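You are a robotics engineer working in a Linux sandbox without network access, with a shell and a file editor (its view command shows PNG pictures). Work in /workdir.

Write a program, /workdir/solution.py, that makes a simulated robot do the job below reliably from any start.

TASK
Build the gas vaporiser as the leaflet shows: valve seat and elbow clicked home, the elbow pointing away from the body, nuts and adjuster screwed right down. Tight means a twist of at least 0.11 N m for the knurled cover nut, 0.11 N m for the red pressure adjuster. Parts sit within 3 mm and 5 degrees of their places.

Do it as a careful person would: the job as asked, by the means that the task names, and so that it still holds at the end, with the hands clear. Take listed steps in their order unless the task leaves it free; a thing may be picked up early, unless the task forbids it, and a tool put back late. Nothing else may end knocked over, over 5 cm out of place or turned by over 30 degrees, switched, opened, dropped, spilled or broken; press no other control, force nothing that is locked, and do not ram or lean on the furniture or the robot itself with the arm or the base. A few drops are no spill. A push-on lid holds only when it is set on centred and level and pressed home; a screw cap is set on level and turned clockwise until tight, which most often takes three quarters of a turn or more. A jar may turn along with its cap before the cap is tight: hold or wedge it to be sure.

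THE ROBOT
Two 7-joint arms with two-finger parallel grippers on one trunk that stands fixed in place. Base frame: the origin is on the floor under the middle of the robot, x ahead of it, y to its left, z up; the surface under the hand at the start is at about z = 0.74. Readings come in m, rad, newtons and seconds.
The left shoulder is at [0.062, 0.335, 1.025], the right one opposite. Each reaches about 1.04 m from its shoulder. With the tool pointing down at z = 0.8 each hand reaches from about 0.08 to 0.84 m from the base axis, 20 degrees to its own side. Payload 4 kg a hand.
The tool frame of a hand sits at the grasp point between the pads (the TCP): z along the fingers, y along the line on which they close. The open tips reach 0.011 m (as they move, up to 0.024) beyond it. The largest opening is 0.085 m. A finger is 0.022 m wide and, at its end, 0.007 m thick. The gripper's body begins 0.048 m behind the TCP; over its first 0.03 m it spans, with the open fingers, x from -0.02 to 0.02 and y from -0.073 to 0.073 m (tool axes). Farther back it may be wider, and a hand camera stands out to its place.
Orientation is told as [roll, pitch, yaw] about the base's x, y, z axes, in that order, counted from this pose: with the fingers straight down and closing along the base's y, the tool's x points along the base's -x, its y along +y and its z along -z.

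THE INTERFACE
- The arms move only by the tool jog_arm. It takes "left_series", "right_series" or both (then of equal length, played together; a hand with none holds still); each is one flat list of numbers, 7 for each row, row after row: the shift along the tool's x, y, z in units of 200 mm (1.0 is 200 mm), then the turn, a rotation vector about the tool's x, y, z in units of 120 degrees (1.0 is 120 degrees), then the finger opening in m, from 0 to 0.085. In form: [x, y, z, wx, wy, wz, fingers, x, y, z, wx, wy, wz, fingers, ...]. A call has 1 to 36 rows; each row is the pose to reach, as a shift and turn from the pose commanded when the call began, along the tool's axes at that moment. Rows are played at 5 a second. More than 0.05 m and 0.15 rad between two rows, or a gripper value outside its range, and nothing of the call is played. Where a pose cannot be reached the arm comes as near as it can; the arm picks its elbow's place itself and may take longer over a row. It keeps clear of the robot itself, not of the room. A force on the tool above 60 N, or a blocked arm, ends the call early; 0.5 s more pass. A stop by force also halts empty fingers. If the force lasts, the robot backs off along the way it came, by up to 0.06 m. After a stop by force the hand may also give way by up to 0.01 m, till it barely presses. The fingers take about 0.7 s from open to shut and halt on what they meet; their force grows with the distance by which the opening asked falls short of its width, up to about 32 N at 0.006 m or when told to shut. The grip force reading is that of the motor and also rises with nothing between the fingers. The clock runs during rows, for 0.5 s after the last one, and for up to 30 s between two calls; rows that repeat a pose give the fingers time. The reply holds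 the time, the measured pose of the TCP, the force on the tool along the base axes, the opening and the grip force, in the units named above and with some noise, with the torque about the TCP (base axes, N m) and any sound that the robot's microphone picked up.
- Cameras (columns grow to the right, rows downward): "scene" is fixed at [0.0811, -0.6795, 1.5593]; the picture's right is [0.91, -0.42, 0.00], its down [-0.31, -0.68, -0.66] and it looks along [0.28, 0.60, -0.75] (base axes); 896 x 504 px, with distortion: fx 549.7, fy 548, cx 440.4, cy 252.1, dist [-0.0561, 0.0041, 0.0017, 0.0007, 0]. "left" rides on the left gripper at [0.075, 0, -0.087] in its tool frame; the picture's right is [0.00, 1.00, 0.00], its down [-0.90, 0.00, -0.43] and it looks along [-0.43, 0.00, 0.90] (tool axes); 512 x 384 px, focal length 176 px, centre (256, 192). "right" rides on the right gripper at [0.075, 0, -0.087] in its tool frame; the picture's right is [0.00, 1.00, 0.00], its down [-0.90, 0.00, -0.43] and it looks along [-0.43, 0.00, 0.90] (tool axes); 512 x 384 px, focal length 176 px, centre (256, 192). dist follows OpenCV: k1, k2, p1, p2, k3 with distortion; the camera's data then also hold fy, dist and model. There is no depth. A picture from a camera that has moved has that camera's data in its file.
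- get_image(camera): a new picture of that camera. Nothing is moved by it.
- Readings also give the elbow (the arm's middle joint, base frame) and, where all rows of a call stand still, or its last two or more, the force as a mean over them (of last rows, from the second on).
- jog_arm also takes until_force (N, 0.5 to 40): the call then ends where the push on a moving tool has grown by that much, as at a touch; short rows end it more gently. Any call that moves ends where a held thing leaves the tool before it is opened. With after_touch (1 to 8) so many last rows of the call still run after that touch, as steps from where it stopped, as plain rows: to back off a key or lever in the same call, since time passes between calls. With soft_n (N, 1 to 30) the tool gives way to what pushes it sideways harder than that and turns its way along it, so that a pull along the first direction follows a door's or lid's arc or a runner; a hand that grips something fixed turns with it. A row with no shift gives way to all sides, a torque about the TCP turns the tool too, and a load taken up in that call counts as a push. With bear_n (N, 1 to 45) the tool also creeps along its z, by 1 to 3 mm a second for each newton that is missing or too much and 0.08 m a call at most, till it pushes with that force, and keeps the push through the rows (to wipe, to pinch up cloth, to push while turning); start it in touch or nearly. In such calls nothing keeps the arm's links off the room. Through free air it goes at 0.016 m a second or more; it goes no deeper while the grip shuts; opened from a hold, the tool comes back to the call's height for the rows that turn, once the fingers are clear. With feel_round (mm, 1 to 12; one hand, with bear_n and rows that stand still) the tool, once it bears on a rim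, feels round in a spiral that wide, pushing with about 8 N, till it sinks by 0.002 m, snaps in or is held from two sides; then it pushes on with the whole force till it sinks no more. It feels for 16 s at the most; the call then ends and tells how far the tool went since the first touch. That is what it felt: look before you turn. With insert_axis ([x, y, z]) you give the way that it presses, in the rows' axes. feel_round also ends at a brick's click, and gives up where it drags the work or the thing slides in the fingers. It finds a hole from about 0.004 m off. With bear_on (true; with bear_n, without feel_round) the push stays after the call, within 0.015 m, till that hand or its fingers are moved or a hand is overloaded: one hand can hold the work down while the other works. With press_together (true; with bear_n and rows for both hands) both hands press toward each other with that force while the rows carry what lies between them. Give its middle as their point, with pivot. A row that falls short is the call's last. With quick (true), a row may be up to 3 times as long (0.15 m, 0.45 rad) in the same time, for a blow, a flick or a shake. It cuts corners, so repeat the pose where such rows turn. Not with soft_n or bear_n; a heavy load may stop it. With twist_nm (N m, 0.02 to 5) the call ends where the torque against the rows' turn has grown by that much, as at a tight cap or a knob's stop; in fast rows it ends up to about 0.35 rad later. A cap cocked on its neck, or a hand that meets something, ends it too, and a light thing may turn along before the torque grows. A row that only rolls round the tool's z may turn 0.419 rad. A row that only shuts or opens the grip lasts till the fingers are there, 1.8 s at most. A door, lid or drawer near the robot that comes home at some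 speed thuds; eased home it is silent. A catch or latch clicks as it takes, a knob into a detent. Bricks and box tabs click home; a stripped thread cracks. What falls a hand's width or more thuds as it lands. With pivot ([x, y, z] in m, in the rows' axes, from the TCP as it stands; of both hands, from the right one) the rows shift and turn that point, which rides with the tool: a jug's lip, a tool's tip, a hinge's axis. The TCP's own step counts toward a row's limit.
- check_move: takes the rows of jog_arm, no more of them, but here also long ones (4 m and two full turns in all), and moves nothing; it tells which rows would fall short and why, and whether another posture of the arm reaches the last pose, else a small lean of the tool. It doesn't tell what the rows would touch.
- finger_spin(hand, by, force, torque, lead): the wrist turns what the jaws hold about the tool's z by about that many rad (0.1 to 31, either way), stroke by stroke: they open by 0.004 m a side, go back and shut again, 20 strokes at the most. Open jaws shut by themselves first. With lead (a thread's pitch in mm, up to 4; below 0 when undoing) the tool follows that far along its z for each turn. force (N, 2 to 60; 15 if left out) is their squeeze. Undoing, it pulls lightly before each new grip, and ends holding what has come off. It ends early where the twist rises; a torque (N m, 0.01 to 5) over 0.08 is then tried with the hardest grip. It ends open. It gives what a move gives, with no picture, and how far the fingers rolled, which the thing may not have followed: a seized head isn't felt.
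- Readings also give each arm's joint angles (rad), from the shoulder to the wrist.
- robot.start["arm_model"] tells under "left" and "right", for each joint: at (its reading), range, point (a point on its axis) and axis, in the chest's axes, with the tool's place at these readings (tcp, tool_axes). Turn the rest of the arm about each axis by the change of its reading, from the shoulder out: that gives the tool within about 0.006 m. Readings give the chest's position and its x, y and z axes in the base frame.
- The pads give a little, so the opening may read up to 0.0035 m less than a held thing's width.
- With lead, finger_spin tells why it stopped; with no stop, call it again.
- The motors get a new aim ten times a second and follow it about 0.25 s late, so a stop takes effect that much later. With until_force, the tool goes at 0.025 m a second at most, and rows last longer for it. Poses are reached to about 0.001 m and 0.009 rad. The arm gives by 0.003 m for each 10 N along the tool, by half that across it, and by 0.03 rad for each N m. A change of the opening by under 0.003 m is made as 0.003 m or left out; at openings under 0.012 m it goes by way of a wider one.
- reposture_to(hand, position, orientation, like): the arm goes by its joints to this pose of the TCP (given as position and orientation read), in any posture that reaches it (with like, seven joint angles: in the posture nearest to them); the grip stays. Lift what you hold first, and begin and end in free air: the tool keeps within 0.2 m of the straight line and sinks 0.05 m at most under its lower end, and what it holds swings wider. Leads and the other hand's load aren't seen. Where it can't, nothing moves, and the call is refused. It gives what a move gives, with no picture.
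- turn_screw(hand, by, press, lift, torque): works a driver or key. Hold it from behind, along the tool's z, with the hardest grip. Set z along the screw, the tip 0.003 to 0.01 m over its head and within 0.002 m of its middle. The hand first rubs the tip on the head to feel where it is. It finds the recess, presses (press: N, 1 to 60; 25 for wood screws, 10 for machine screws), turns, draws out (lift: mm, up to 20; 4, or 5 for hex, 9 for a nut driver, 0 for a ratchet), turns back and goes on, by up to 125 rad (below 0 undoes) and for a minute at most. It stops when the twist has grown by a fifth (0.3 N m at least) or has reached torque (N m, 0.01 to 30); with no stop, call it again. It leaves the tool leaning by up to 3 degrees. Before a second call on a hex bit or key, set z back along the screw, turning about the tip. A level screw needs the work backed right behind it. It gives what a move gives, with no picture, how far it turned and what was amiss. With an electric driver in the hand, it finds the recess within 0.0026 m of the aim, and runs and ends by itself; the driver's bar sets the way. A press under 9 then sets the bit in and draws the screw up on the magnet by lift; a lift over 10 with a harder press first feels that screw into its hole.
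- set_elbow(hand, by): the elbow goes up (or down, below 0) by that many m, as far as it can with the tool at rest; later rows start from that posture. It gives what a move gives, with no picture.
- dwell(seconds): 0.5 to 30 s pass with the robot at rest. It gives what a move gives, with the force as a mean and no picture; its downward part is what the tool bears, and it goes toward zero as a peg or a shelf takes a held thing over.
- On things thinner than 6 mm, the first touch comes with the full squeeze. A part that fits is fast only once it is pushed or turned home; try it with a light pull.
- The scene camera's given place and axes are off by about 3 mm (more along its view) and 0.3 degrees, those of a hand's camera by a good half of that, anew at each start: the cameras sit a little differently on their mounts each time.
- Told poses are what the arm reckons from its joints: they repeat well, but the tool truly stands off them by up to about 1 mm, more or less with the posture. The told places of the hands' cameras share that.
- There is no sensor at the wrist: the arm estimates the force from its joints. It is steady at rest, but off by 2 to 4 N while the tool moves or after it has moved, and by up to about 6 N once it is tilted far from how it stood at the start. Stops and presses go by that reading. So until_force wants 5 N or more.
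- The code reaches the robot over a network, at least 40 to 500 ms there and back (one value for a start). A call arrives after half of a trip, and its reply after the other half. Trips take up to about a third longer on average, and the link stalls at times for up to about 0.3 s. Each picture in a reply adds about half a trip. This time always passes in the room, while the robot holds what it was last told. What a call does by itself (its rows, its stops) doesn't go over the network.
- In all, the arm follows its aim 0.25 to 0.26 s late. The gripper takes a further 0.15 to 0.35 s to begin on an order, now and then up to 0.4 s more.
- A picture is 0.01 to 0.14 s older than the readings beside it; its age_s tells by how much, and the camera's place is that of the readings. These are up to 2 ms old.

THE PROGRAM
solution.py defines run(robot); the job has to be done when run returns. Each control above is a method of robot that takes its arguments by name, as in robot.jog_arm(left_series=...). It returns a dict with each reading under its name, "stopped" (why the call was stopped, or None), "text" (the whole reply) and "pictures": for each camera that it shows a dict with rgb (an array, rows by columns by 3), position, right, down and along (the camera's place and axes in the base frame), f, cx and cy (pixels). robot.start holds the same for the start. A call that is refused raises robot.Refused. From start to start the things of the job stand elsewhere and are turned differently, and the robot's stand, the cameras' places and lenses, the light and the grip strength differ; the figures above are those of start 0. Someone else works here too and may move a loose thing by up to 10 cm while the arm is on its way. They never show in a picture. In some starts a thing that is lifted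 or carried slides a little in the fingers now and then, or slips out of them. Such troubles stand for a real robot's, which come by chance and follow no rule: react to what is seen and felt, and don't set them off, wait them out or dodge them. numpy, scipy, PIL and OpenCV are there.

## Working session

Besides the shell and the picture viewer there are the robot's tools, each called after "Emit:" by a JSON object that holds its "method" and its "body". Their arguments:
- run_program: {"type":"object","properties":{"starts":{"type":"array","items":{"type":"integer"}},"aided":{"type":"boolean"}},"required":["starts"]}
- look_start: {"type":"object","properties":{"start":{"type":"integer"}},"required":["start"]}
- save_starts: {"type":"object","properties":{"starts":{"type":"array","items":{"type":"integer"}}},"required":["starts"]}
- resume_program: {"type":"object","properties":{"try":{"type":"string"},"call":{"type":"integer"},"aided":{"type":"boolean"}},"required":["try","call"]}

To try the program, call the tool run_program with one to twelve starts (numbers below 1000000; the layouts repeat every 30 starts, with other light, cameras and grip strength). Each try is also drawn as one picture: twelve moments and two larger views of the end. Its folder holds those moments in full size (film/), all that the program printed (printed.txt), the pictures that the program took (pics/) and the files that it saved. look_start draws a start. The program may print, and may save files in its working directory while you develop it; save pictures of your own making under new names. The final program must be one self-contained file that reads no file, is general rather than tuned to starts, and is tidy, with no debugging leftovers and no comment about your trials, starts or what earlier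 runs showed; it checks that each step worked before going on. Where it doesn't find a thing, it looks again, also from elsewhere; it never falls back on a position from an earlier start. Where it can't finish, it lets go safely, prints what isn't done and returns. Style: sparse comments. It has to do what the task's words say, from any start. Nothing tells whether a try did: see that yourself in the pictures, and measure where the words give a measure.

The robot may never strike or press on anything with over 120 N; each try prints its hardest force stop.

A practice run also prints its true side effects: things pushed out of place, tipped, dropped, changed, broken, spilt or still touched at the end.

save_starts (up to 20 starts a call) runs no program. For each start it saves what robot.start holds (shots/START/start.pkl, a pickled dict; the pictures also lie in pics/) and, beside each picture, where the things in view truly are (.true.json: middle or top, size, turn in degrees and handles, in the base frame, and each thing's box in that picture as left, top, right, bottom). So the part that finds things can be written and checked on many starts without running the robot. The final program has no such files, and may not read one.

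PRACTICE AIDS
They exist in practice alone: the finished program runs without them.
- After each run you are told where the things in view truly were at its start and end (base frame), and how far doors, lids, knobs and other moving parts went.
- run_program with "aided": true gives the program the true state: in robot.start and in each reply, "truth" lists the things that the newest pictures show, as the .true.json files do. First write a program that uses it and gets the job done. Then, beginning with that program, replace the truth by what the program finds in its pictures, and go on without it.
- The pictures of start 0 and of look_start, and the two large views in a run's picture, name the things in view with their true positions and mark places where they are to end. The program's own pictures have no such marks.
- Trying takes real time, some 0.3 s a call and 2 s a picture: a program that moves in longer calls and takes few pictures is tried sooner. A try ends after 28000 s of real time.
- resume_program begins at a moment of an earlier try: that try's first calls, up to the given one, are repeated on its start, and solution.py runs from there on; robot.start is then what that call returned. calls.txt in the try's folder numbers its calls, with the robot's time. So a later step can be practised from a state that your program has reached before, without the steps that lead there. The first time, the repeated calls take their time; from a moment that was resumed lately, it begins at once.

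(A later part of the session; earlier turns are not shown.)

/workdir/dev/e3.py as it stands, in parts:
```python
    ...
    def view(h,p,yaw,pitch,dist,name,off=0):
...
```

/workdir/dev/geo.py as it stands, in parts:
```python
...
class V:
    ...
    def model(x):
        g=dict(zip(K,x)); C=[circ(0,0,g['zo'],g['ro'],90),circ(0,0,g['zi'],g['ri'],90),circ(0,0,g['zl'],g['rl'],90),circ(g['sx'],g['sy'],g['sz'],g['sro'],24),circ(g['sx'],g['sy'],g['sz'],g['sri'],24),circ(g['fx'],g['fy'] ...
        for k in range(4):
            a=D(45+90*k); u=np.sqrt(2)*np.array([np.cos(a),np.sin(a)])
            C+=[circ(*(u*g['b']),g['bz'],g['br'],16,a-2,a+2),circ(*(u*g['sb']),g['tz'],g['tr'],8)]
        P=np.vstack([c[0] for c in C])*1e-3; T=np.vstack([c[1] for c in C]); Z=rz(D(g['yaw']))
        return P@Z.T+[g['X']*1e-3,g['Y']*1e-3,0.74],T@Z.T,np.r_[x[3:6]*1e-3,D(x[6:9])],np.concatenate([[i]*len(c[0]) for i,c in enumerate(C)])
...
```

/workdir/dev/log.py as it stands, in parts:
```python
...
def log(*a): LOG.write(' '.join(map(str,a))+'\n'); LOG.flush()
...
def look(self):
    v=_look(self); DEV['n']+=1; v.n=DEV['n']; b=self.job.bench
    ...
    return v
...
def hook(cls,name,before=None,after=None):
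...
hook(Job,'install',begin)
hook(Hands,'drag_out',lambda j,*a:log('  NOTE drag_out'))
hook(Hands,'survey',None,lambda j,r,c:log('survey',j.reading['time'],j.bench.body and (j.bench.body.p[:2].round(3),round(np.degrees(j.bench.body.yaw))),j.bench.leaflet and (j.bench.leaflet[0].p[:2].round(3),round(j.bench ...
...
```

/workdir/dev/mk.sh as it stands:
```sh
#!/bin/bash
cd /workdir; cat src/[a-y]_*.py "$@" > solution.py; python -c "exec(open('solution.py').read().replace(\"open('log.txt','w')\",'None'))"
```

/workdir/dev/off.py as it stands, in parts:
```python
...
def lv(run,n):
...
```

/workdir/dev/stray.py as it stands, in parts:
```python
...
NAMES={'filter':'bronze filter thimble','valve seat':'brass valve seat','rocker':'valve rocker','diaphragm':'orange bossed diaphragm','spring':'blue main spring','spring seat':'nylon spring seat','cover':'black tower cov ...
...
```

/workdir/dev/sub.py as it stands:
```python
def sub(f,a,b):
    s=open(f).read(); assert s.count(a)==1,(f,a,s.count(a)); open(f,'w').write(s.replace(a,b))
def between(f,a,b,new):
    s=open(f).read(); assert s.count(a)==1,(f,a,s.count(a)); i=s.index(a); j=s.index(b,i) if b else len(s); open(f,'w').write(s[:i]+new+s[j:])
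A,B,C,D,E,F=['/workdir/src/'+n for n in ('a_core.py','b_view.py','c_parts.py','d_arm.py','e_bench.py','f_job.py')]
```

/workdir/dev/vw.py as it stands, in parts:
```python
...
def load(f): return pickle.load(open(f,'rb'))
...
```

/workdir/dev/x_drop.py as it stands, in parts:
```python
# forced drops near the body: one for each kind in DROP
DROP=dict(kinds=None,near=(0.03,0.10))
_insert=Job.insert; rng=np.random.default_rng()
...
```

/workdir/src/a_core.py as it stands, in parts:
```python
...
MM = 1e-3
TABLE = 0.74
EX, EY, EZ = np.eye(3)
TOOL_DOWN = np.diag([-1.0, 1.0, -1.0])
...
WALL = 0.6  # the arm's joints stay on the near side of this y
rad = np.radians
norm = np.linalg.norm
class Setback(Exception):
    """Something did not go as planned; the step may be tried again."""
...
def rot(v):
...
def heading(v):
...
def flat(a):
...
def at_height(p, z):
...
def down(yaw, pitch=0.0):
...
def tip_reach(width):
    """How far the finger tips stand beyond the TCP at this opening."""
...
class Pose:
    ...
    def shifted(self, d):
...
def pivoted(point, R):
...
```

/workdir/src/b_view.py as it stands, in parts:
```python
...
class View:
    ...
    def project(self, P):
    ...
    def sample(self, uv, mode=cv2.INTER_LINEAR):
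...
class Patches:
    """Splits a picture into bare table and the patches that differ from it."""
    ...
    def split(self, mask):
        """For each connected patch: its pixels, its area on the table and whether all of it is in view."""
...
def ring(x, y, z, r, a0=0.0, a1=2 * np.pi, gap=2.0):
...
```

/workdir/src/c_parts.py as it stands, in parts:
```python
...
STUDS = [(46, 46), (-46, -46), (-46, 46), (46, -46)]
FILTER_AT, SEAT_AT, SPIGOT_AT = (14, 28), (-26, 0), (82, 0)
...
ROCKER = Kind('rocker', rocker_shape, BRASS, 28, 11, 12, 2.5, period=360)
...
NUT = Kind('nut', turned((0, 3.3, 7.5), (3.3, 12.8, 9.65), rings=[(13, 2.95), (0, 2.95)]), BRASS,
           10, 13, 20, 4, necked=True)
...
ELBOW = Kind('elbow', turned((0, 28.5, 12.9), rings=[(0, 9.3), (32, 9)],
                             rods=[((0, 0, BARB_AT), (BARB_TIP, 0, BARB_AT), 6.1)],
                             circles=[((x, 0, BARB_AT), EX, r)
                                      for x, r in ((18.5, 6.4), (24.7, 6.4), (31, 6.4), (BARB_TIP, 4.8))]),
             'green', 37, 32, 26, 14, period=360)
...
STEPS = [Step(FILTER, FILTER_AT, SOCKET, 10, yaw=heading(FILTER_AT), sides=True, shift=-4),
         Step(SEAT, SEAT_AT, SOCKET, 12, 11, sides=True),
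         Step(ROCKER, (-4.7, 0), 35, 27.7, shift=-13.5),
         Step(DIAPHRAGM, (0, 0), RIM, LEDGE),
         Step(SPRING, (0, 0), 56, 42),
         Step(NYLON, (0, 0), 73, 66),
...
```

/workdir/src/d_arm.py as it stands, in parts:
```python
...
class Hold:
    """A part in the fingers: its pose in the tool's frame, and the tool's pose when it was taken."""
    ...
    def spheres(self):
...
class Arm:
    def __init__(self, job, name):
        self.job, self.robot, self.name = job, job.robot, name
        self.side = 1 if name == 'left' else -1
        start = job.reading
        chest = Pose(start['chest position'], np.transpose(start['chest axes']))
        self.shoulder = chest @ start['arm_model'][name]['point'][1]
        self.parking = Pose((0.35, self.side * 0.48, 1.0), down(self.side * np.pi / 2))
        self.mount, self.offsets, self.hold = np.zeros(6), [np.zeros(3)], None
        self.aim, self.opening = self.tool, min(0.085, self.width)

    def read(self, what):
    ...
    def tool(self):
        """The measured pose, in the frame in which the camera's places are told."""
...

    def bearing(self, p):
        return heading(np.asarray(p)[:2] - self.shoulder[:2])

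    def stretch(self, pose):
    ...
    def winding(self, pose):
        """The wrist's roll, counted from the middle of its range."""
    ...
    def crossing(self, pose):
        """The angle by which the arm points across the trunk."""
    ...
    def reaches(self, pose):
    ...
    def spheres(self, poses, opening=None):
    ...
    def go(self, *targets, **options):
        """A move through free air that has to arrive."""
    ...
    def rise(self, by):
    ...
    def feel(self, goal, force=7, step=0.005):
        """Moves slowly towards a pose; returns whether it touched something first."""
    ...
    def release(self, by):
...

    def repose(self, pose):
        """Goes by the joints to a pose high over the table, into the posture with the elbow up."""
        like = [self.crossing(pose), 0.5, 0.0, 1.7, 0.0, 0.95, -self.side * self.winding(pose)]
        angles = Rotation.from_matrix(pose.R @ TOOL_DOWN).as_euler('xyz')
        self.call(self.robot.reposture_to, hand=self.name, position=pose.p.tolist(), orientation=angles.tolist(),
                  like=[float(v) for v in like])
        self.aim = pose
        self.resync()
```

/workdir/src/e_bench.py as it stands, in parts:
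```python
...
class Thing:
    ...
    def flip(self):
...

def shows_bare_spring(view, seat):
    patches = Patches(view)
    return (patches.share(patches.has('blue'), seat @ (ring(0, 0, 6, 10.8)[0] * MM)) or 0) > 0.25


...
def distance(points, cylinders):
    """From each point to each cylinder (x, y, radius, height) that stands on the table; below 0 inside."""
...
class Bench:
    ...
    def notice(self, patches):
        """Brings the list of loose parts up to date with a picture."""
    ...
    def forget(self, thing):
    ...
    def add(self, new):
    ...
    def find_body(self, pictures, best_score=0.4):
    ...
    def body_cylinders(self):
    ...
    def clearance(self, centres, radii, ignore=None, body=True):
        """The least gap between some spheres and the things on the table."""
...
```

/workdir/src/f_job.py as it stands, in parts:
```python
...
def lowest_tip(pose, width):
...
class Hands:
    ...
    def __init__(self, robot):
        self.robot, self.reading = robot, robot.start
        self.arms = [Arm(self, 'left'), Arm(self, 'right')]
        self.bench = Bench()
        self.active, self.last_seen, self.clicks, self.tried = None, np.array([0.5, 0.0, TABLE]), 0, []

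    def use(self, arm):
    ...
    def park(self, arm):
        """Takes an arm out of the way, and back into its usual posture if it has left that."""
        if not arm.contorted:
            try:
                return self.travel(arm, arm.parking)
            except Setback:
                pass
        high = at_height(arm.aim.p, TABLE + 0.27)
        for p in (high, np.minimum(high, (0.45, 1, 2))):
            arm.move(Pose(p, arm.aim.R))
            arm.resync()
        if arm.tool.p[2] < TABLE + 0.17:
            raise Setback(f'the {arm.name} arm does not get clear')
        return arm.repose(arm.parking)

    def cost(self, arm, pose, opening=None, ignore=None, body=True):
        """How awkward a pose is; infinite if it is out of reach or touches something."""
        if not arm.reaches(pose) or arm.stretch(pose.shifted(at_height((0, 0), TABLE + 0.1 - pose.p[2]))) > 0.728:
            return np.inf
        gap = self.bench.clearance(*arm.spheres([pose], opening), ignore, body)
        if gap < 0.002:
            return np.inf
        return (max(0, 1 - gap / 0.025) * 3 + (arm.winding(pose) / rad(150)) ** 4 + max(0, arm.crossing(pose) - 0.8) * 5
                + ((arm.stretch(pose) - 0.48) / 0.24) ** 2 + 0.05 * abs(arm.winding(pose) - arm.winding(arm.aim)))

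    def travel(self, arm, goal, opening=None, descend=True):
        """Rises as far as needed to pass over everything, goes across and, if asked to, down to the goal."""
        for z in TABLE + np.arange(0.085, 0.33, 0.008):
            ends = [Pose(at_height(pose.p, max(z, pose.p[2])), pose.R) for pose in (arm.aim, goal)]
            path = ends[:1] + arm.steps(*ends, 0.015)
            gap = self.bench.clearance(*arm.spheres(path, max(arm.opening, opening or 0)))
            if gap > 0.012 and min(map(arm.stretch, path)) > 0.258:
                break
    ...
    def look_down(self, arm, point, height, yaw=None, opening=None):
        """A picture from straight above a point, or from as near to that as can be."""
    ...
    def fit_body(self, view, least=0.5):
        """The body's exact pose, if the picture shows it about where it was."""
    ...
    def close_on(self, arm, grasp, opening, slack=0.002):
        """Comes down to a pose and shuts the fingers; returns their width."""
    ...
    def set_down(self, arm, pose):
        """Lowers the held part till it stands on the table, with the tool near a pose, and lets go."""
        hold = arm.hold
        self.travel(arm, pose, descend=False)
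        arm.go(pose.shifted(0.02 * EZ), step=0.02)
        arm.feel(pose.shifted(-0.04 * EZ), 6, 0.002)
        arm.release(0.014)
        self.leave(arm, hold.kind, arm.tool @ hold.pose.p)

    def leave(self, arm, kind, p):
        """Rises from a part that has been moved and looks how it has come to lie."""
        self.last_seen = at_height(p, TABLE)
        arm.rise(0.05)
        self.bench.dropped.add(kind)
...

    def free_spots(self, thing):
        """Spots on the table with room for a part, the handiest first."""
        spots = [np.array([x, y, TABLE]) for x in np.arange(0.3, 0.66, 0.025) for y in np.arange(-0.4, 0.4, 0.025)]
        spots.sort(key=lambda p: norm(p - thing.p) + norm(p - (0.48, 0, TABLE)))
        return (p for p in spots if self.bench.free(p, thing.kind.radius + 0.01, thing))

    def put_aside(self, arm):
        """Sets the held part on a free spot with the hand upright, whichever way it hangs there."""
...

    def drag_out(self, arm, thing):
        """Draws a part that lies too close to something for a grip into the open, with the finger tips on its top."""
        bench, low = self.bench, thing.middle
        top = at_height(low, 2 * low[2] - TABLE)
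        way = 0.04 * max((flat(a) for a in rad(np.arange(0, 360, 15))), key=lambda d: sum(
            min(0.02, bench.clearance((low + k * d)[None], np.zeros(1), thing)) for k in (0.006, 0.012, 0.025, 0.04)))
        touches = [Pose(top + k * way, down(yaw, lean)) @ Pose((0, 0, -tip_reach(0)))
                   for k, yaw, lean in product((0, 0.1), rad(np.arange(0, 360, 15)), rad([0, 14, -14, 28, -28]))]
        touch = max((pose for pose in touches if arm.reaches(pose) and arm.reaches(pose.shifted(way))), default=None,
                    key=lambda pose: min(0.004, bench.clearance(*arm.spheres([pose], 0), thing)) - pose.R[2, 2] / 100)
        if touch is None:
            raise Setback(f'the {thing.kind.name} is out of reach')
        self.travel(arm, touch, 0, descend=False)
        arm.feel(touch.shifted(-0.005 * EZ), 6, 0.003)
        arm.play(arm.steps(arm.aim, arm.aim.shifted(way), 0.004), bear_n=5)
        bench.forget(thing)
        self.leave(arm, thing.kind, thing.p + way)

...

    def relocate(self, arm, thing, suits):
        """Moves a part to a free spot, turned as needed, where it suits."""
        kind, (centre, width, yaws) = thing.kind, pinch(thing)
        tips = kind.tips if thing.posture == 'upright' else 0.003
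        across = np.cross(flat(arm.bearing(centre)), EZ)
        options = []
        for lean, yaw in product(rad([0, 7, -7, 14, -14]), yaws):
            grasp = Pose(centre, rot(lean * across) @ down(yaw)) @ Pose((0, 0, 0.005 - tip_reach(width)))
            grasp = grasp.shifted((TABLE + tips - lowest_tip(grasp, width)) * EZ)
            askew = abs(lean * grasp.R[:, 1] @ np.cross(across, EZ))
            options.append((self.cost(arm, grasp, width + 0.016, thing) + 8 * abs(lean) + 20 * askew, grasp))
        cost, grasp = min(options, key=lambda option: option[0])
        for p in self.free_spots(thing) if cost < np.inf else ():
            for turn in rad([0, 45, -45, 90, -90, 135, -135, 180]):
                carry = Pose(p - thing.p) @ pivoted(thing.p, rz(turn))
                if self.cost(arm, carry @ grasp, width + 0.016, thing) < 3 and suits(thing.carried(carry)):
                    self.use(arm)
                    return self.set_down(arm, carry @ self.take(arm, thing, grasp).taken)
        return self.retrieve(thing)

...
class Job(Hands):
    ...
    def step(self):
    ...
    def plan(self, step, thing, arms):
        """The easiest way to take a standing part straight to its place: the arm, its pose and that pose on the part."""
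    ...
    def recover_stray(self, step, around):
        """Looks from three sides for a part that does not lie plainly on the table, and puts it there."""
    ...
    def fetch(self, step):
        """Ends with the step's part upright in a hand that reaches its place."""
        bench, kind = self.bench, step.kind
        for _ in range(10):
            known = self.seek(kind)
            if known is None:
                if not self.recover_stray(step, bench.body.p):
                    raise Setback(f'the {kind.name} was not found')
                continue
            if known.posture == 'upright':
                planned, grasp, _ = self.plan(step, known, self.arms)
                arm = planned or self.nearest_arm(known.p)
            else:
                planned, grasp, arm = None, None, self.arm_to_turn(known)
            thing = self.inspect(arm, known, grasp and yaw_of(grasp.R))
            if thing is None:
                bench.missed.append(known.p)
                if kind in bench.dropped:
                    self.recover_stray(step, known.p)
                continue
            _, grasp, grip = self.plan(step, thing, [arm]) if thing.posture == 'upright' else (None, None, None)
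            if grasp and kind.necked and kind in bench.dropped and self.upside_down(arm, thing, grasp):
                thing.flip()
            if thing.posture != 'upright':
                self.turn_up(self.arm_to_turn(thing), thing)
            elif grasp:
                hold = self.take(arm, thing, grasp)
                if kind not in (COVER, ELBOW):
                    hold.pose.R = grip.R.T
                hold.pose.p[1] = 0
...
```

```bash
cd /workdir; cat > /tmp/e.py <<'EOF'
exec(open('dev/sub.py').read())
between(F,"    def drag_out(self, arm, thing):","    def relocate(",'''    def pull_body(self, away):
        """Draws the body a little way off a point, by a stud or its outlet, to make room round a part."""
        bench, options = self.bench, []
        nuts = [step.at for step in bench.done if step.kind is NUT]
        for arm, at, side in product(self.arms, STUDS + [SPIGOT_AT], (0, np.pi)):
            width, tips = np.array((14.4, 30) if at is SPIGOT_AT else (20, 54) if at in nuts else (6, 52)) * MM
            grasp = bench.body @ Pose((*np.multiply(at, MM), tips + tip_reach(width)), down(heading(at) + side))
            way = 0.035 * flat(bench.body.yaw + heading(at))
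            gaps = [distance(at_height(p - way, TABLE), bench.body_cylinders()).min()
                    for p in [away] + [thing.p for thing in bench.things]]
            cost = sum(self.cost(arm, pose, width + 0.012, body=False) for pose in (grasp, grasp.shifted(way)))
            cost += 100 * max(0, norm((bench.body.p + way)[:2] - (0.49, 0)) - 0.1) + sum(gap < 0.01 for gap in gaps[1:])
            options.append((cost - 300 * min(gaps[0], 0.035), arm, grasp, width, way))
        cost, arm, grasp, width, way = min(options, key=lambda option: option[0])
        if cost < np.inf:
            self.use(arm)
            if abs(self.close_on(arm, grasp, width + 0.012) - width) < 0.004:
                arm.feel(arm.aim.shifted(way), 20, 0.003)
                bench.body = bench.body.shifted(at_height(arm.tool.p - grasp.p, 0))
            arm.release(0.012)
            arm.rise(0.05)
            self.find_body(arm)

    def any_grips(self, thing):
        """All grips on a part however it lies: (cost, gap round the fingers, arm, grasp, opening)."""
        kind = thing.kind
        for arm, (centre, axis, length), yaw, lean, shift, (spare, depth) in product(
                self.arms, thing.handles, rad(np.arange(0, 360, 15)), rad([0, 14, -14, 28, -28]), (0, 0.006, -0.006),
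                ((0.008, 0.004), (0.005, 0.004), (0.005, -0.002))):
            R = down(yaw, lean)
            along = abs(axis @ R[:, 1])
            width = along * length + np.sqrt(1 - along ** 2) * kind.width
            grasp = Pose(centre, R) @ Pose((shift, 0, depth - tip_reach(width)))
            grasp = grasp.shifted(max(0, TABLE + 0.002 - lowest_tip(grasp, width)) * EZ)
            if (depth > 0 or abs(axis @ R[:, 0]) < 0.4) and arm.reaches(grasp) and arm.reaches(grasp.shifted(0.06 * EZ)):
                gap = self.bench.clearance(*arm.spheres([grasp], width + spare), thing)
                cost = 400 * (max(0, 0.005 - gap) + max(0, 0.002 - gap)) + 60 * abs(shift) - 230 * spare - 120 * depth
                cost += 3 * min(along, 1.1 - along) + 20 * along * (kind is ROCKER) + (arm.winding(grasp) / rad(150)) ** 4
                cost += 4 * norm(np.cross(axis, R[:, 2])) if kind.rim else abs(lean)
                cost += 2 * sum(norm(old.p - grasp.p) < 0.01 and abs(old.R[:, 1] @ R[:, 1]) > 0.9 for old in self.tried)
                yield cost, gap, arm, grasp, width + spare

    def retrieve(self, thing):
        """Gets hold of a part in an awkward place by any grip that has room, and puts it aside."""
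        bench, kind, options = self.bench, thing.kind, list(self.any_grips(thing))
        if not options:
            raise Setback(f'the {kind.name} is out of reach')
        _, gap, arm, grasp, opening = min(options, key=lambda option: option[0])
        near = distance(thing.middle, bench.body_cylinders()).min()
        beside = near < 0.035 and thing.middle[2] < TABLE + 0.03 and norm(thing.p - bench.body.p) > 0.058
        self.pulled = not self.pulled and beside and (gap < 0.001 or any(norm(old.p - grasp.p) < 0.015 for old in self.tried))
        if self.pulled:
            self.pull_body(thing.p)
            raise Setback(f'the {kind.name} lay too close to the body')
        self.tried.append(grasp)
        self.use(arm)
        if self.close_on(arm, grasp, opening, 0.007) < 0.008:
            bench.missed.append(thing.middle)
            raise Setback(f'the fingers missed the {kind.name}')
        start, on_body = arm.aim, not kind.rim and near < 0.012
        if arm.feel(start.shifted(0.012 * EZ), 14, 0.003) or (on_body and not self.fit_body(arm.look(), 0.35)):
            arm.feel(start, 6, 0.003)
            raise Setback(f'the {kind.name} is caught')
        bench.forget(thing)
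        arm.hold = Hold(thing, start, arm.width)
        self.put_aside(arm)

''')
between(F,"        arm.release(0.014)\n        self.leave(","    def free_spots",'''        arm.release(0.014)
        self.last_seen = at_height(arm.tool @ hold.pose.p, TABLE)
        self.bench.dropped.add(hold.kind)
        arm.rise(0.05)
        self.bench.notice(Patches(self.look_down(arm, self.last_seen, 0.17)))

''')
sub(F,'"""Lowers the held part till it stands on the table, with the tool near a pose, and lets go."""','"""Lowers the held part to the table with the tool near a pose, lets go and looks how it has come to lie."""')
sub(F,"""        self.active, self.last_seen, self.clicks, self.tried = None, np.array([0.5, 0.0, TABLE]), 0, []
""","""        self.active, self.last_seen, self.clicks = None, np.array([0.5, 0.0, TABLE]), 0
        self.tried, self.pulled = [], False
""")
sub(F,"""        return arm.repose(arm.parking)

""","""        try:
            return arm.repose(arm.parking)
        except Setback:
            self.unwind(arm)
            return arm.repose(arm.parking)

    def unwind(self, arm):
        \"\"\"Goes into the usual posture by small steps of the joints, on the way that has most room.\"\"\"
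        def room(way):
            centres, radii = arm.spheres([arm.pose_at(q) for q in way])
            x, y, z = centres.reshape(-1, 3).T
            return min(self.bench.clearance(centres, radii), x.min() - 0.15, WALL - y.max(), z.min() - TABLE - 0.1)

        way = max((np.linspace(arm.read('joint angles'), (turn, lift, 0, bend, 0, 0.95, 0), 7)[1:]
                   for turn, lift, bend in product((-0.3, 0.1, 0.5), (0, 0.3), (1.4, 1.7))), key=room)
        for q in way if room(way) > 0.02 else ():
            arm.repose(arm.pose_at(q), q)

""")
sub(D,"""        chest = Pose(start['chest position'], np.transpose(start['chest axes']))
        self.shoulder = chest @ start['arm_model'][name]['point'][1]
""","""        self.chest, self.model = Pose(start['chest position'], np.transpose(start['chest axes'])), start['arm_model'][name]
        self.shoulder = self.chest @ self.model['point'][1]
""")
sub(D,"""    def bearing(self, p):""","""    def pose_at(self, angles):
        pose = self.chest
        for angle, at, point, axis in zip(angles, self.model['at'], self.model['point'], self.model['axis']):
            pose = pose @ pivoted(np.array(point), rot(np.multiply(axis, angle - at)))
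        return pose @ Pose(self.model['tcp'], np.transpose(self.model['tool_axes']))

    def bearing(self, p):""")
sub(D,'''    def repose(self, pose):
        """Goes by the joints to a pose high over the table, into the posture with the elbow up."""
        like = [self.crossing(pose), 0.5, 0.0, 1.7, 0.0, 0.95, -self.side * self.winding(pose)]
''','''    def repose(self, pose, like=None):
        """Goes by the joints to a pose high over the table; unless told otherwise, into the posture with the elbow up."""
        if like is None:
            like = [self.crossing(pose), 0.5, 0.0, 1.7, 0.0, 0.95, -self.side * self.winding(pose)]
''')
sub(E,"def shows_bare_spring(",'''def shows_bore(view, elbow):
    middle, rim = (np.median(view.sample(view.project(elbow @ (ring(0, 0, 31, r, gap=1)[0] * MM)))[:, 1]) for r in (4, 11))
    return middle < 0.72 * rim


def shows_bare_spring(''')
sub(F,"""            _, grasp, grip = self.plan(step, thing, [arm]) if thing.posture == 'upright' else (None, None, None)
""","""            if kind is ELBOW and thing.posture == 'upright' and shows_bore(thing.view, thing.pose):
                thing.flip()
            _, grasp, grip = self.plan(step, thing, [arm]) if thing.posture == 'upright' else (None, None, None)
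""")
sub(F,"""                if not self.recover_stray(step, bench.body.p):
                    raise Setback(f'the {kind.name} was not found')
                continue
""","""                if self.recover_stray(step, bench.body.p):
                    continue
                if norm(self.last_seen - bench.body.p) < 0.12:
                    self.pull_body(self.last_seen)
                raise Setback(f'the {kind.name} was not found')
""")
sub('dev/log.py',"hook(Hands,'drag_out',lambda j,*a:log('  NOTE drag_out'))","hook(Hands,'pull_body',lambda j,*a:log('  NOTE pull_body'));hook(Hands,'unwind',lambda j,*a:log('  NOTE unwind'))")
sub('dev/sd.py','drag_out','pull_body|unwind')
EOF
python /tmp/e.py; bash dev/mk.sh; grep -n "leave(" src/*.py; awk 'length>125' src/*.py | wc -l; cat dev/t15.py | head -30; cat dev/off.py | head -30
```

```text
2
exec(open('/workdir/dev/stray.py').read())
import collections
res=collections.defaultdict(list)
for r in sorted(glob.glob('/workdir/runs/'+sys.argv[1])):
    run=r.split('/')[-1]; seen=set()
    for f in sorted(glob.glob(r+'/views/*.pkl')):
        d=pickle.load(open(f,'rb')); by=d['by']
        if d['hold'] or not ('inspect' in by or 'set_down' in by) or len(d['done'])>=len(STEPS): continue
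        kind=next(s for i,s in enumerate(STEPS) if i not in d['done']).kind
        if not kind.necked: continue
        T=[t for t in d['truth'] if t['name']==NAMES[kind.name] and t['foot_top_z'][0]<0.743 and norm(np.array(t['centre'][:2])-d['pic']['position'][:2])<0.05]
        if not T: continue
        t=T[0]; key=(kind.name,tuple(np.round(np.array(t['centre'])/0.004)))
        if key in seen or (t['tilt']<5 and kind is NUT and len(d['done'])>7): continue
        seen.add(key)
        v=lv(run+'/../'+run,int(f[-7:-4])); b=v.b; b.dropped={kind}; b.done=[s for s in STEPS if s.kind is not kind or s in b.done]; bs=b.stage
        P=Patches(v); best=None
        for pixels,area,whole in P.split(P.odd):
            if norm(P.spot[pixels].mean(0)[:2]-t['centre'][:2])<0.02:
                patch=hull(np.c_[pixels[1],pixels[0]]); ms=[match(v,patch,kind,po,off) for po,off in kind.postures]
                best=[m.score if m else 0 for m in ms]
        if best: res[kind.name,round(t['tilt']/5)*5].append(best)
for k,v in sorted(res.items()):
    v=np.array(v); print(k,len(v),'wins',np.bincount(v.argmax(1),minlength=3),'median',np.median(v,0).round(2), [list(map(float,x.round(2))) for x in v][:8] if k[1]>5 else ('margin',np.sort(v[:,0]-v[:,1:].max(1))[:4].round(2)))
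import sys,glob,pickle,json,re
sys.path.insert(0,'/workdir/dev')
for f in sorted(glob.glob('/workdir/src/[a-y]_*.py')): exec(open(f).read(),globals())
def pk(f,h,mount=None):
    d=pickle.load(open(f,'rb'))
    return View(d['pic'],Pose(*d['pose'][h]),d.get('w',{h:0.085})[h],np.zeros(6) if mount is None else mount)
def draw(view,shape,pose,r=50,size=400,gain=1.2,centre=None):
    s=size/2/r; u,v=view.project(pose.p if centre is None else centre)
    M=np.array([[s,0,-(u-r)*s],[0,s,-(v-r)*s]])
    im=np.clip(cv2.warpAffine(view.rgb[:,:,::-1],M,(size,size),flags=cv2.INTER_CUBIC)*float(gain),0,255).astype(np.uint8)
    if shape:
        for q in (view.outline(shape,pose)[1]-[u-r,v-r])*s: cv2.circle(im,tuple(np.round(q*16).astype(int)),16,(255,0,255),-1,cv2.LINE_AA,4)
    return im
def grid(ims,n):
    ims=list(ims)
    while len(ims)%n: ims.append(np.zeros_like(ims[0]))
    return np.vstack([np.hstack(ims[i:i+n]) for i in range(0,len(ims),n)])
def tune(views,make,G,pose,sigma,ks=(3,2,2,1.5,1.5),fixed=()):
    from scipy.optimize import least_squares
    K=[k for k in G if k not in fixed]; x=np.array([G[k] for k in K],float); x0=x.copy()
    poses=pose if isinstance(pose,list) else [pose]*len(views)
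    y=np.zeros(6); sg=np.array(sigma,float)
    def sh(x): return make({**G,**dict(zip(K,x))})
    for k in ks:
        obs=[]
        for v,p0 in zip(views,poses):
            p=p0@Pose(y[:3]*sg[:3],rot(y[3:]*sg[3:])); eye=p.inv()@v.camera.p
            P0,T=sh(x)(eye); P=p@P0; ok=v.sees(P); uv=v.project(P); t=v.project(P+1e-4*T@p.R.T)-uv; n=np.c_[t[:,1],-t[:,0]]/norm(t,axis=1)[:,None]
            off,c=v.edges(uv,n,k); ok&=c>0.05
            Jx=[]
```

```bash
cd /workdir; cat > /tmp/e.py <<'EOF'
exec(open('dev/sub.py').read())
sub(E,"""    middle, rim = (np.median(view.sample(view.project(elbow @ (ring(0, 0, 31, r, gap=1)[0] * MM)))[:, 1]) for r in (4, 11))
    return middle < 0.72 * rim""","""    hole, rim = (view.sample(view.project(elbow @ (ring(0, 0, 31, r, gap=1)[0] * MM)))[:, 1] for r in (4, 11))
    return np.median(hole) < 0.72 * np.median(rim)""")
sub(F,"if norm(self.last_seen - bench.body.p) < 0.12:","if kind in bench.dropped and norm(self.last_seen - bench.body.p) < 0.12:")
sub(F,"""        self.pulled = not self.pulled and beside and (gap < 0.001 or any(norm(old.p - grasp.p) < 0.015 for old in self.tried))
""","""        cramped = gap < 0.001 or any(norm(old.p - grasp.p) < 0.015 for old in self.tried)
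        self.pulled = beside and cramped and not self.pulled
""")
EOF
python /tmp/e.py; awk 'length>125' src/*.py
cat > dev/t16.py <<'EOF'
exec(open('/workdir/dev/stray.py').read())
out=[]
for r in sorted(glob.glob('/workdir/runs/0[12]*')):
    run=r.split('/')[-1]
    for f in sorted(glob.glob(r+'/views/*.pkl'))[-25:]:
        d=pickle.load(open(f,'rb')); by=d.get('by','')
        if d.get('hold') or 'inspect' not in by or len(d['done'])!=len(STEPS)-1: continue
        T=[t for t in d['truth'] if t['name']==NAMES['elbow'] and (t['tilt']<5 or t['tilt']>170)]
        if not T: continue
        t=T[0]; v=lv(run+'/../'+run,int(f[-7:-4])); b=v.b; b.things=[]; b.notice(Patches(v))
        for th in b.things:
            if th.kind is ELBOW:
                hole,rim=(np.median(v.sample(v.project(th.pose@(ring(0,0,31,r,gap=1)[0]*MM)))[:,1]) for r in (4,11))
                out.append((round(t['tilt']),th.posture[0],round(float(hole/rim),2)))
print(sorted(out))
EOF
timeout 550 python dev/t16.py 2>&1 | tail -5 | cut -c1-1500
```

```text
            centre = bench.body.p - flat(arm.bearing(bench.body.p)) * max(0, arm.stretch(Pose(bench.body.p, TOOL_DOWN)) - 0.66)
[(0, 'u', 1.0), (0, 'u', 1.1), (0, 'u', 1.1), (0, 'u', 1.17), (0, 'u', 1.18), (0, 'u', 1.2), (0, 'u', 1.2), (0, 'u', 1.21), (0, 'u', 1.21), (0, 'u', 1.21), (0, 'u', 1.22), (0, 'u', 1.22), (0, 'u', 1.22), (0, 'u', 1.22), (0, 'u', 1.23), (0, 'u', 1.24), (0, 'u', 1.24), (0, 'u', 1.26), (0, 'u', 1.26), (0, 'u', 1.26), (0, 'u', 1.26), (0, 'u', 1.27), (0, 'u', 1.27), (0, 'u', 1.27), (0, 'u', 1.27), (0, 'u', 1.28), (0, 'u', 1.28), (0, 'u', 1.28), (0, 'u', 1.28), (0, 'u', 1.28), (0, 'u', 1.29), (0, 'u', 1.29), (0, 'u', 1.3), (0, 'u', 1.3), (0, 'u', 1.31), (0, 'u', 1.31), (0, 'u', 1.32), (0, 'u', 1.32), (0, 'u', 1.32), (0, 'u', 1.32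), (0, 'u', 1.33), (0, 'u', 1.33), (0, 'u', 1.33), (0, 'u', 1.33), (0, 'u', 1.33), (0, 'u', 1.33), (0, 'u', 1.34), (0, 'u', 1.34), (0, 'u', 1.34), (0, 'u', 1.34), (0, 'u', 1.34), (0, 'u', 1.34), (0, 'u', 1.35), (0, 'u', 1.35), (0, 'u', 1.35), (0, 'u', 1.35), (0, 'u', 1.36), (0, 'u', 1.36), (0, 'u', 1.36), (0, 'u', 1.37), (0, 'u', 1.38), (0, 'u', 1.38), (0, 'u', 1.38), (0, 'u', 1.38), (0, 'u', 1.38), (0, 'u', 1.38), (0, 'u', 1.39), (0, 'u', 1.4), (180, 'u', 0.28), (180, 'u', 0.34)]
```

```bash
cd /workdir; cat > /tmp/e.py <<'EOF'
exec(open('dev/sub.py').read())
sub(F,"""            centre = bench.body.p - flat(arm.bearing(bench.body.p)) * max(0, arm.stretch(Pose(bench.body.p, TOOL_DOWN)) - 0.66)
""","""            too_far = max(0, arm.stretch(Pose(bench.body.p, TOOL_DOWN)) - 0.66)
            centre = bench.body.p - too_far * flat(arm.bearing(bench.body.p))
""")
EOF
python /tmp/e.py; sed -i 's/near=(0.03,0.10)/near=(0.05,0.10)/' dev/x_drop.py; cat dev/quick.py | head -20 | cut -c1-200; bash dev/mk.sh dev/log.py dev/quick.py dev/x_drop.py
```

```text
def short(self,arm,step):
    arm.spin(2.3,0.08,step.lead); arm.rise(0.04)
Job.screw_down=short
```

Emit:
{"method": "run_program", "body": {"starts": [90,91,92,93,94,95,96,97,98,99], "aided": true}}

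```text
start 90: the program ran to its end; ended at 2259 s after 1106 calls; force stops 0; side effects: none; picture: runs/027_start90/film.png
truly, at the start (base frame, m): vaporiser body middle [0.485, -0.033, 0.768], turned 178.0 degrees; bronze filter thimble middle [0.462, 0.238, 0.751], turned -157.0 degrees; valve rocker middle [0.517, 0.137, 0.745], turned 85.0 degrees; orange bossed diaphragm middle [0.327, 0.125, 0.749], turned -73.0 degrees; blue main spring middle [0.506, 0.263, 0.755], turned 131.0 degrees; nylon spring seat middle [0.34, 0.285, 0.747], turned -82.0 degrees; black tower cover middle [0.514, -0.27, 0.764], turned -84.0 degrees; brass valve seat middle [0.544, 0.191, 0.748], turned -170.0 degrees; knurled cover nut middle [0.258, -0.066, 0.746], turned 60.0 degrees; knurled cover nut middle [0.292, -0.252, 0.746], turned 112.0 degrees; knurled cover nut middle [0.377, -0.206, 0.746], turned -146.0 degrees; knurled cover nut middle [0.362, -0.435, 0.746], turned 117.0 degrees; red pressure adjuster middle [0.492, -0.163, 0.751], turned -43.0 degrees; green outlet elbow middle [0.5, -0.421, 0.751], turned -121.0 degrees; vaporiser leaflet middle [0.703, -0.13, 0.873], turned -89.0 degrees
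truly, at the end (base frame, m): vaporiser body middle [0.486, -0.029, 0.768], turned 180.0 degrees; black tower cover middle [0.489, -0.018, 0.806], turned -90.0 degrees; knurled cover nut middle [0.443, -0.063, 0.802], turned -41.0 degrees; knurled cover nut middle [0.536, 0.028, 0.802], turned 97.0 degrees; knurled cover nut middle [0.444, 0.029, 0.802], turned 45.0 degrees; red pressure adjuster middle [0.489, -0.018, 0.838], turned -108.0 degrees; green outlet elbow middle [0.396, -0.017, 0.78], turned 179.0 degrees

start 91: the program ran to its end; ended at 2061 s after 992 calls; force stops 0; side effects: none; picture: runs/027_start91/film.png
truly, at the start (base frame, m): vaporiser body middle [0.448, -0.004, 0.768], turned -90.0 degrees; bronze filter thimble middle [0.272, -0.048, 0.751], turned 56.0 degrees; valve rocker middle [0.406, 0.218, 0.745], turned -125.0 degrees; orange bossed diaphragm middle [0.509, 0.21, 0.749], turned 81.0 degrees; blue main spring middle [0.41, 0.134, 0.755], turned -27.0 degrees; nylon spring seat middle [0.412, 0.323, 0.747], turned -174.0 degrees; black tower cover middle [0.484, -0.209, 0.764], turned -84.0 degrees; brass valve seat middle [0.584, 0.057, 0.748], turned 25.0 degrees; knurled cover nut middle [0.304, -0.182, 0.746], turned -67.0 degrees; knurled cover nut middle [0.388, -0.144, 0.746], turned -122.0 degrees; knurled cover nut middle [0.305, -0.245, 0.746], turned -7.0 degrees; knurled cover nut middle [0.402, -0.343, 0.746], turned 136.0 degrees; red pressure adjuster middle [0.573, -0.035, 0.751], turned 34.0 degrees; green outlet elbow middle [0.529, -0.372, 0.751], turned -166.0 degrees; vaporiser leaflet middle [0.727, 0.05, 0.873], turned -92.0 degrees
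truly, at the end (base frame, m): vaporiser body middle [0.448, -0.004, 0.768], turned -91.0 degrees; nylon spring seat middle [0.437, 0.001, 0.813], turned 32.0 degrees; black tower cover middle [0.436, 0.0, 0.806], turned -91.0 degrees; knurled cover nut middle [0.39, -0.045, 0.802], turned 159.0 degrees; knurled cover nut middle [0.482, -0.047, 0.802], turned 70.0 degrees; knurled cover nut middle [0.392, 0.047, 0.802], turned -110.0 degrees; knurled cover nut middle [0.484, 0.045, 0.802], turned 23.0 degrees; red pressure adjuster middle [0.436, 0.0, 0.838], turned -57.0 degrees; green outlet elbow middle [0.435, -0.093, 0.78], turned -91.0 degrees

start 92: the program ran to its end; ended at 1718 s after 802 calls; force stops 0; side effects: none; picture: runs/027_start92/film.png
truly, at the start (base frame, m): vaporiser body middle [0.488, 0.021, 0.768], turned -90.0 degrees; bronze filter thimble middle [0.515, 0.174, 0.751], turned -149.0 degrees; valve rocker middle [0.49, 0.414, 0.745], turned 108.0 degrees; orange bossed diaphragm middle [0.348, 0.19, 0.749], turned 98.0 degrees; blue main spring middle [0.497, 0.241, 0.755], turned -96.0 degrees; nylon spring seat middle [0.483, 0.341, 0.747], turned 161.0 degrees; black tower cover middle [0.65, -0.292, 0.764], turned 29.0 degrees; brass valve seat middle [0.586, 0.093, 0.748], turned -51.0 degrees; knurled cover nut middle [0.391, -0.078, 0.746], turned 85.0 degrees; knurled cover nut middle [0.333, -0.104, 0.746], turned 94.0 degrees; knurled cover nut middle [0.49, -0.152, 0.746], turned 113.0 degrees; knurled cover nut middle [0.405, -0.246, 0.746], turned 79.0 degrees; red pressure adjuster middle [0.59, -0.05, 0.751], turned 90.0 degrees; green outlet elbow middle [0.45, -0.306, 0.751], turned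 155.0 degrees; vaporiser leaflet middle [0.721, 0.032, 0.873], turned -88.0 degrees
truly, at the end (base frame, m):

start 93: the program ran to its end; ended at 200 s after 74 calls; force stops 0; side effects: none; picture: runs/027_start93/film.png
truly, at the start (base frame, m): vaporiser body middle [0.514, 0.04, 0.768], turned -92.0 degrees; bronze filter thimble middle [0.609, 0.237, 0.751], turned 152.0 degrees; valve rocker middle [0.659, 0.358, 0.745], turned 72.0 degrees; orange bossed diaphragm middle [0.342, 0.06, 0.749], turned -178.0 degrees; blue main spring middle [0.44, 0.311, 0.755], turned -2.0 degrees; nylon spring seat middle [0.355, 0.239, 0.747], turned -144.0 degrees; black tower cover middle [0.565, -0.167, 0.764], turned 140.0 degrees; brass valve seat middle [0.547, 0.228, 0.748], turned 89.0 degrees; knurled cover nut middle [0.447, -0.095, 0.746], turned 35.0 degrees; knurled cover nut middle [0.348, -0.141, 0.746], turned -16.0 degrees; knurled cover nut middle [0.291, -0.178, 0.746], turned 130.0 degrees; knurled cover nut middle [0.333, -0.266, 0.746], turned -84.0 degrees; red pressure adjuster middle [0.626, -0.007, 0.751], turned -5.0 degrees; green outlet elbow middle [0.468, -0.296, 0.751], turned -59.0 degrees; vaporiser leaflet middle [0.802, 0.062, 0.873], turned -84.0 degrees
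truly, at the end (base frame, m): vaporiser body middle [0.514, 0.04, 0.768], turned -92.0 degrees; valve rocker middle [0.659, 0.358, 0.745], turned 72.0 degrees; orange bossed diaphragm middle [0.342, 0.06, 0.749], turned -178.0 degrees; blue main spring middle [0.44, 0.311, 0.755], turned -2.0 degrees; nylon spring seat middle [0.355, 0.239, 0.747], turned -144.0 degrees; black tower cover middle [0.565, -0.167, 0.764], turned 140.0 degrees; brass valve seat middle [0.547, 0.228, 0.748], turned 89.0 degrees; knurled cover nut middle [0.447, -0.095, 0.746], turned 35.0 degrees; knurled cover nut middle [0.348, -0.141, 0.746], turned -16.0 degrees; knurled cover nut middle [0.291, -0.178, 0.746], turned 130.0 degrees; knurled cover nut middle [0.333, -0.266, 0.746], turned -84.0 degrees; green outlet elbow middle [0.468, -0.296, 0.751], turned -59.0 degrees

start 94: the program ran to its end; ended at 2375 s after 1150 calls; force stops 0; side effects: none; picture: runs/027_start94/film.png
truly, at the start (base frame, m): vaporiser body middle [0.519, 0.017, 0.768], turned -80.0 degrees; bronze filter thimble middle [0.333, 0.321, 0.751], turned 50.0 degrees; valve rocker middle [0.326, 0.218, 0.745], turned -39.0 degrees; orange bossed diaphragm middle [0.616, 0.333, 0.749], turned -86.0 degrees; blue main spring middle [0.336, -0.066, 0.755], turned 20.0 degrees; nylon spring seat middle [0.417, 0.251, 0.747], turned -12.0 degrees; black tower cover middle [0.52, -0.238, 0.764], turned -91.0 degrees; brass valve seat middle [0.536, 0.168, 0.748], turned -143.0 degrees; knurled cover nut middle [0.399, -0.065, 0.746], turned 55.0 degrees; knurled cover nut middle [0.332, -0.218, 0.746], turned 88.0 degrees; knurled cover nut middle [0.371, -0.142, 0.746],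 turned 106.0 degrees; knurled cover nut middle [0.419, -0.253, 0.746], turned -82.0 degrees; red pressure adjuster middle [0.64, -0.128, 0.751], turned 144.0 degrees; green outlet elbow middle [0.62, -0.307, 0.751], turned -66.0 degrees; vaporiser leaflet middle [0.801, -0.041, 0.873], turned -89.0 degrees
truly, at the end (base frame, m): vaporiser body middle [0.524, -0.016, 0.768], turned -77.0 degrees; black tower cover middle [0.512, -0.015, 0.806], turned -167.0 degrees; knurled cover nut middle [0.547, 0.04, 0.802], turned 69.0 degrees; green outlet elbow middle [0.533, -0.106, 0.78], turned -77.0 degrees

start 95: the program ran to its end; ended at 2651 s after 1539 calls; force stops 0; side effects: none; picture: runs/027_start95/film.png
truly, at the start (base frame, m): vaporiser body middle [0.422, -0.019, 0.768], turned -84.0 degrees; bronze filter thimble middle [0.302, 0.428, 0.751], turned 145.0 degrees; valve rocker middle [0.491, 0.15, 0.745], turned -30.0 degrees; orange bossed diaphragm middle [0.333, 0.18, 0.749], turned -141.0 degrees; blue main spring middle [0.501, 0.243, 0.755], turned 158.0 degrees; nylon spring seat middle [0.542, 0.3, 0.747], turned 160.0 degrees; black tower cover middle [0.536, -0.209, 0.764], turned -78.0 degrees; brass valve seat middle [0.561, 0.155, 0.748], turned 90.0 degrees; knurled cover nut middle [0.289, -0.098, 0.746], turned -157.0 degrees; knurled cover nut middle [0.267, -0.184, 0.746], turned -115.0 degrees; knurled cover nut middle [0.335, -0.184, 0.746], turned -13.0 degrees; knurled cover nut middle [0.308, -0.249, 0.746], turned -67.0 degrees; red pressure adjuster middle [0.534, 0.031, 0.751], turned -118.0 degrees; green outlet elbow middle [0.418, -0.257, 0.751], turned 90.0 degrees; vaporiser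 leaflet middle [0.74, -0.047, 0.873], turned -96.0 degrees
truly, at the end (base frame, m): vaporiser body middle [0.425, -0.051, 0.768], turned -84.0 degrees; nylon spring seat middle [0.414, -0.049, 0.813], turned 102.0 degrees; black tower cover middle [0.414, -0.049, 0.806], turned -84.0 degrees; knurled cover nut middle [0.464, -0.09, 0.802], turned 58.0 degrees; knurled cover nut middle [0.455, 0.002, 0.802], turned 17.0 degrees; knurled cover nut middle [0.363, -0.007, 0.802], turned -140.0 degrees; knurled cover nut middle [0.372, -0.099, 0.802], turned -177.0 degrees; green outlet elbow middle [0.418, -0.257, 0.751], turned 90.0 degrees

start 96: the program ran to its end; ended at 662 s after 366 calls; force stops 0; side effects: none; picture: runs/027_start96/film.png
truly, at the start (base frame, m): vaporiser body middle [0.557, 0.157, 0.768], turned -84.0 degrees; bronze filter thimble middle [0.47, 0.549, 0.751], turned -140.0 degrees; valve rocker middle [0.495, 0.312, 0.745], turned -152.0 degrees; orange bossed diaphragm middle [0.355, 0.079, 0.749], turned 45.0 degrees; blue main spring middle [0.527, 0.385, 0.755], turned -80.0 degrees; nylon spring seat middle [0.354, 0.337, 0.747], turned 77.0 degrees; black tower cover middle [0.676, -0.169, 0.764], turned -82.0 degrees; brass valve seat middle [0.562, 0.305, 0.748], turned 54.0 degrees; knurled cover nut middle [0.572, -0.021, 0.746], turned -138.0 degrees; knurled cover nut middle [0.568, -0.095, 0.746], turned 16.0 degrees; knurled cover nut middle [0.477, -0.132, 0.746], turned -156.0 degrees; knurled cover nut middle [0.54, -0.212, 0.746], turned -48.0 degrees; red pressure adjuster middle [0.502, 0.048, 0.751], turned 97.0 degrees; green outlet elbow middle [0.599, -0.304, 0.751],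 turned 144.0 degrees; vaporiser leaflet middle [0.792, 0.152, 0.873], turned -97.0 degrees
truly, at the end (base frame, m): vaporiser body middle [0.535, 0.132, 0.768], turned -83.0 degrees; orange bossed diaphragm middle [0.523, 0.135, 0.787], turned 21.0 degrees; blue main spring middle [0.523, 0.135, 0.797], turned -80.0 degrees; nylon spring seat middle [0.672, 0.059, 0.747], turned -9.0 degrees; black tower cover middle [0.676, -0.169, 0.764], turned -82.0 degrees; knurled cover nut middle [0.572, -0.021, 0.746], turned -138.0 degrees; knurled cover nut middle [0.568, -0.095, 0.746], turned 16.0 degrees; knurled cover nut middle [0.477, -0.132, 0.746], turned -156.0 degrees; knurled cover nut middle [0.54, -0.212, 0.746], turned -48.0 degrees; red pressure adjuster middle [0.502, 0.048, 0.751], turned 97.0 degrees; green outlet elbow middle [0.599, -0.304, 0.751], turned 144.0 degrees

start 97: the program ran to its end; ended at 1475 s after 869 calls; force stops 0; side effects: none; picture: runs/027_start97/film.png
truly, at the start (base frame, m): vaporiser body middle [0.473, 0.101, 0.768], turned -91.0 degrees; bronze filter thimble middle [0.47, 0.371, 0.751], turned -45.0 degrees; valve rocker middle [0.408, 0.53, 0.745], turned -141.0 degrees; orange bossed diaphragm middle [0.27, 0.083, 0.749], turned -96.0 degrees; blue main spring middle [0.562, 0.269, 0.755], turned -31.0 degrees; nylon spring seat middle [0.359, 0.265, 0.747], turned -28.0 degrees; black tower cover middle [0.521, -0.107, 0.764], turned 25.0 degrees; brass valve seat middle [0.503, 0.28, 0.748], turned 49.0 degrees; knurled cover nut middle [0.367, 0.002, 0.746], turned -37.0 degrees; knurled cover nut middle [0.334, -0.121, 0.746], turned 71.0 degrees; knurled cover nut middle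 [0.403, -0.199, 0.746], turned -32.0 degrees; knurled cover nut middle [0.485, -0.228, 0.746], turned -138.0 degrees; red pressure adjuster middle [0.561, 0.0, 0.751], turned 80.0 degrees; green outlet elbow middle [0.468, -0.327, 0.751], turned 4.0 degrees; vaporiser leaflet middle [0.737, -0.003, 0.873], turned -90.0 degrees
truly, at the end (base frame, m): vaporiser body middle [0.465, 0.108, 0.768], turned -91.0 degrees; black tower cover middle [0.453, 0.113, 0.806], turned 89.0 degrees; knurled cover nut middle [0.499, 0.066, 0.802], turned -140.0 degrees; knurled cover nut middle [0.409, 0.159, 0.802], turned -32.0 degrees; knurled cover nut middle [0.501, 0.158, 0.802], turned 108.0 degrees; knurled cover nut middle [0.407, 0.067, 0.802], turned 114.0 degrees; red pressure adjuster middle [0.453, 0.113, 0.838], turned -76.0 degrees; green outlet elbow middle [0.453, 0.019, 0.78], turned -91.0 degrees

start 98: the program ran to its end; ended at 2234 s after 1097 calls; force stops 2, the hardest at 76 N; side effects: none; picture: runs/027_start98/film.png
truly, at the start (base frame, m): vaporiser body middle [0.567, -0.004, 0.768], turned -90.0 degrees; bronze filter thimble middle [0.554, 0.163, 0.751], turned 73.0 degrees; valve rocker middle [0.415, 0.33, 0.745], turned 68.0 degrees; orange bossed diaphragm middle [0.414, 0.166, 0.749], turned -111.0 degrees; blue main spring middle [0.654, 0.307, 0.755], turned 150.0 degrees; nylon spring seat middle [0.598, 0.202, 0.747], turned -67.0 degrees; black tower cover middle [0.602, -0.208, 0.764], turned -95.0 degrees; brass valve seat middle [0.663, 0.171, 0.748], turned -86.0 degrees; knurled cover nut middle [0.448, -0.097, 0.746], turned -99.0 degrees; knurled cover nut middle [0.372, -0.073, 0.746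], turned 97.0 degrees; knurled cover nut middle [0.376, -0.221, 0.746], turned 74.0 degrees; knurled cover nut middle [0.495, -0.265, 0.746], turned -26.0 degrees; red pressure adjuster middle [0.647, 0.018, 0.751], turned 118.0 degrees; green outlet elbow middle [0.606, -0.372, 0.751], turned 0.0 degrees; vaporiser leaflet middle [0.815, 0.013, 0.873], turned -92.0 degrees
truly, at the end (base frame, m): vaporiser body middle [0.519, -0.026, 0.768], turned -49.0 degrees; black tower cover middle [0.508, -0.03, 0.806], turned -50.0 degrees; knurled cover nut middle [0.573, -0.035, 0.802], turned 172.0 degrees; knurled cover nut middle [0.443, -0.025, 0.802], turned -8.0 degrees; knurled cover nut middle [0.513, 0.035, 0.802], turned -24.0 degrees; knurled cover nut middle [0.503, -0.095, 0.802], turned 83.0 degrees; red pressure adjuster middle [0.508, -0.03, 0.838], turned -136.0 degrees; green outlet elbow middle [0.569, -0.101, 0.78], turned -48.0 degrees

start 99: the program ran to its end; ended at 680 s after 256 calls; force stops 0; side effects: none; picture: runs/027_start99/film.png
truly, at the start (base frame, m): vaporiser body middle [0.467, 0.096, 0.768], turned -90.0 degrees; bronze filter thimble middle [0.5, 0.22, 0.751], turned 59.0 degrees; valve rocker middle [0.4, 0.31, 0.745], turned 109.0 degrees; orange bossed diaphragm middle [0.308, 0.153, 0.749], turned 95.0 degrees; blue main spring middle [0.498, 0.409, 0.755], turned 94.0 degrees; nylon spring seat middle [0.311, 0.42, 0.747], turned -65.0 degrees; black tower cover middle [0.52, -0.133, 0.764], turned 176.0 degrees; brass valve seat middle [0.596, 0.192, 0.748], turned -88.0 degrees; knurled cover nut middle [0.423, -0.065, 0.746], turned -141.0 degrees; knurled cover nut middle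 [0.375, -0.037, 0.746], turned 100.0 degrees; knurled cover nut middle [0.332, -0.155, 0.746], turned -66.0 degrees; knurled cover nut middle [0.379, -0.238, 0.746], turned 150.0 degrees; red pressure adjuster middle [0.583, 0.085, 0.751], turned -29.0 degrees; green outlet elbow middle [0.478, -0.291, 0.756], turned -40.0 degrees; vaporiser leaflet middle [0.72, 0.129, 0.873], turned -89.0 degrees
truly, at the end (base frame, m): vaporiser body middle [0.466, 0.096, 0.768], turned -90.0 degrees; bronze filter thimble middle [0.483, 0.086, 0.761], turned -72.0 degrees; valve rocker middle [0.4, 0.31, 0.745], turned 109.0 degrees; orange bossed diaphragm middle [0.308, 0.153, 0.749], turned 95.0 degrees; blue main spring middle [0.498, 0.409, 0.755], turned 94.0 degrees; nylon spring seat middle [0.311, 0.42, 0.747], turned -65.0 degrees; black tower cover middle [0.52, -0.133, 0.764], turned 176.0 degrees; brass valve seat middle [0.458, 0.069, 0.758], turned 1.0 degrees; knurled cover nut middle [0.423, -0.065, 0.746], turned -141.0 degrees; knurled cover nut middle [0.375, -0.037, 0.746], turned 100.0 degrees; knurled cover nut middle [0.332, -0.155, 0.746], turned -66.0 degrees; knurled cover nut middle [0.379, -0.238, 0.746], turned 150.0 degrees; red pressure adjuster middle [0.583, 0.085, 0.751], turned -29.0 degrees; green outlet elbow middle [0.478, -0.291, 0.756], turned -40.0 degrees
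```

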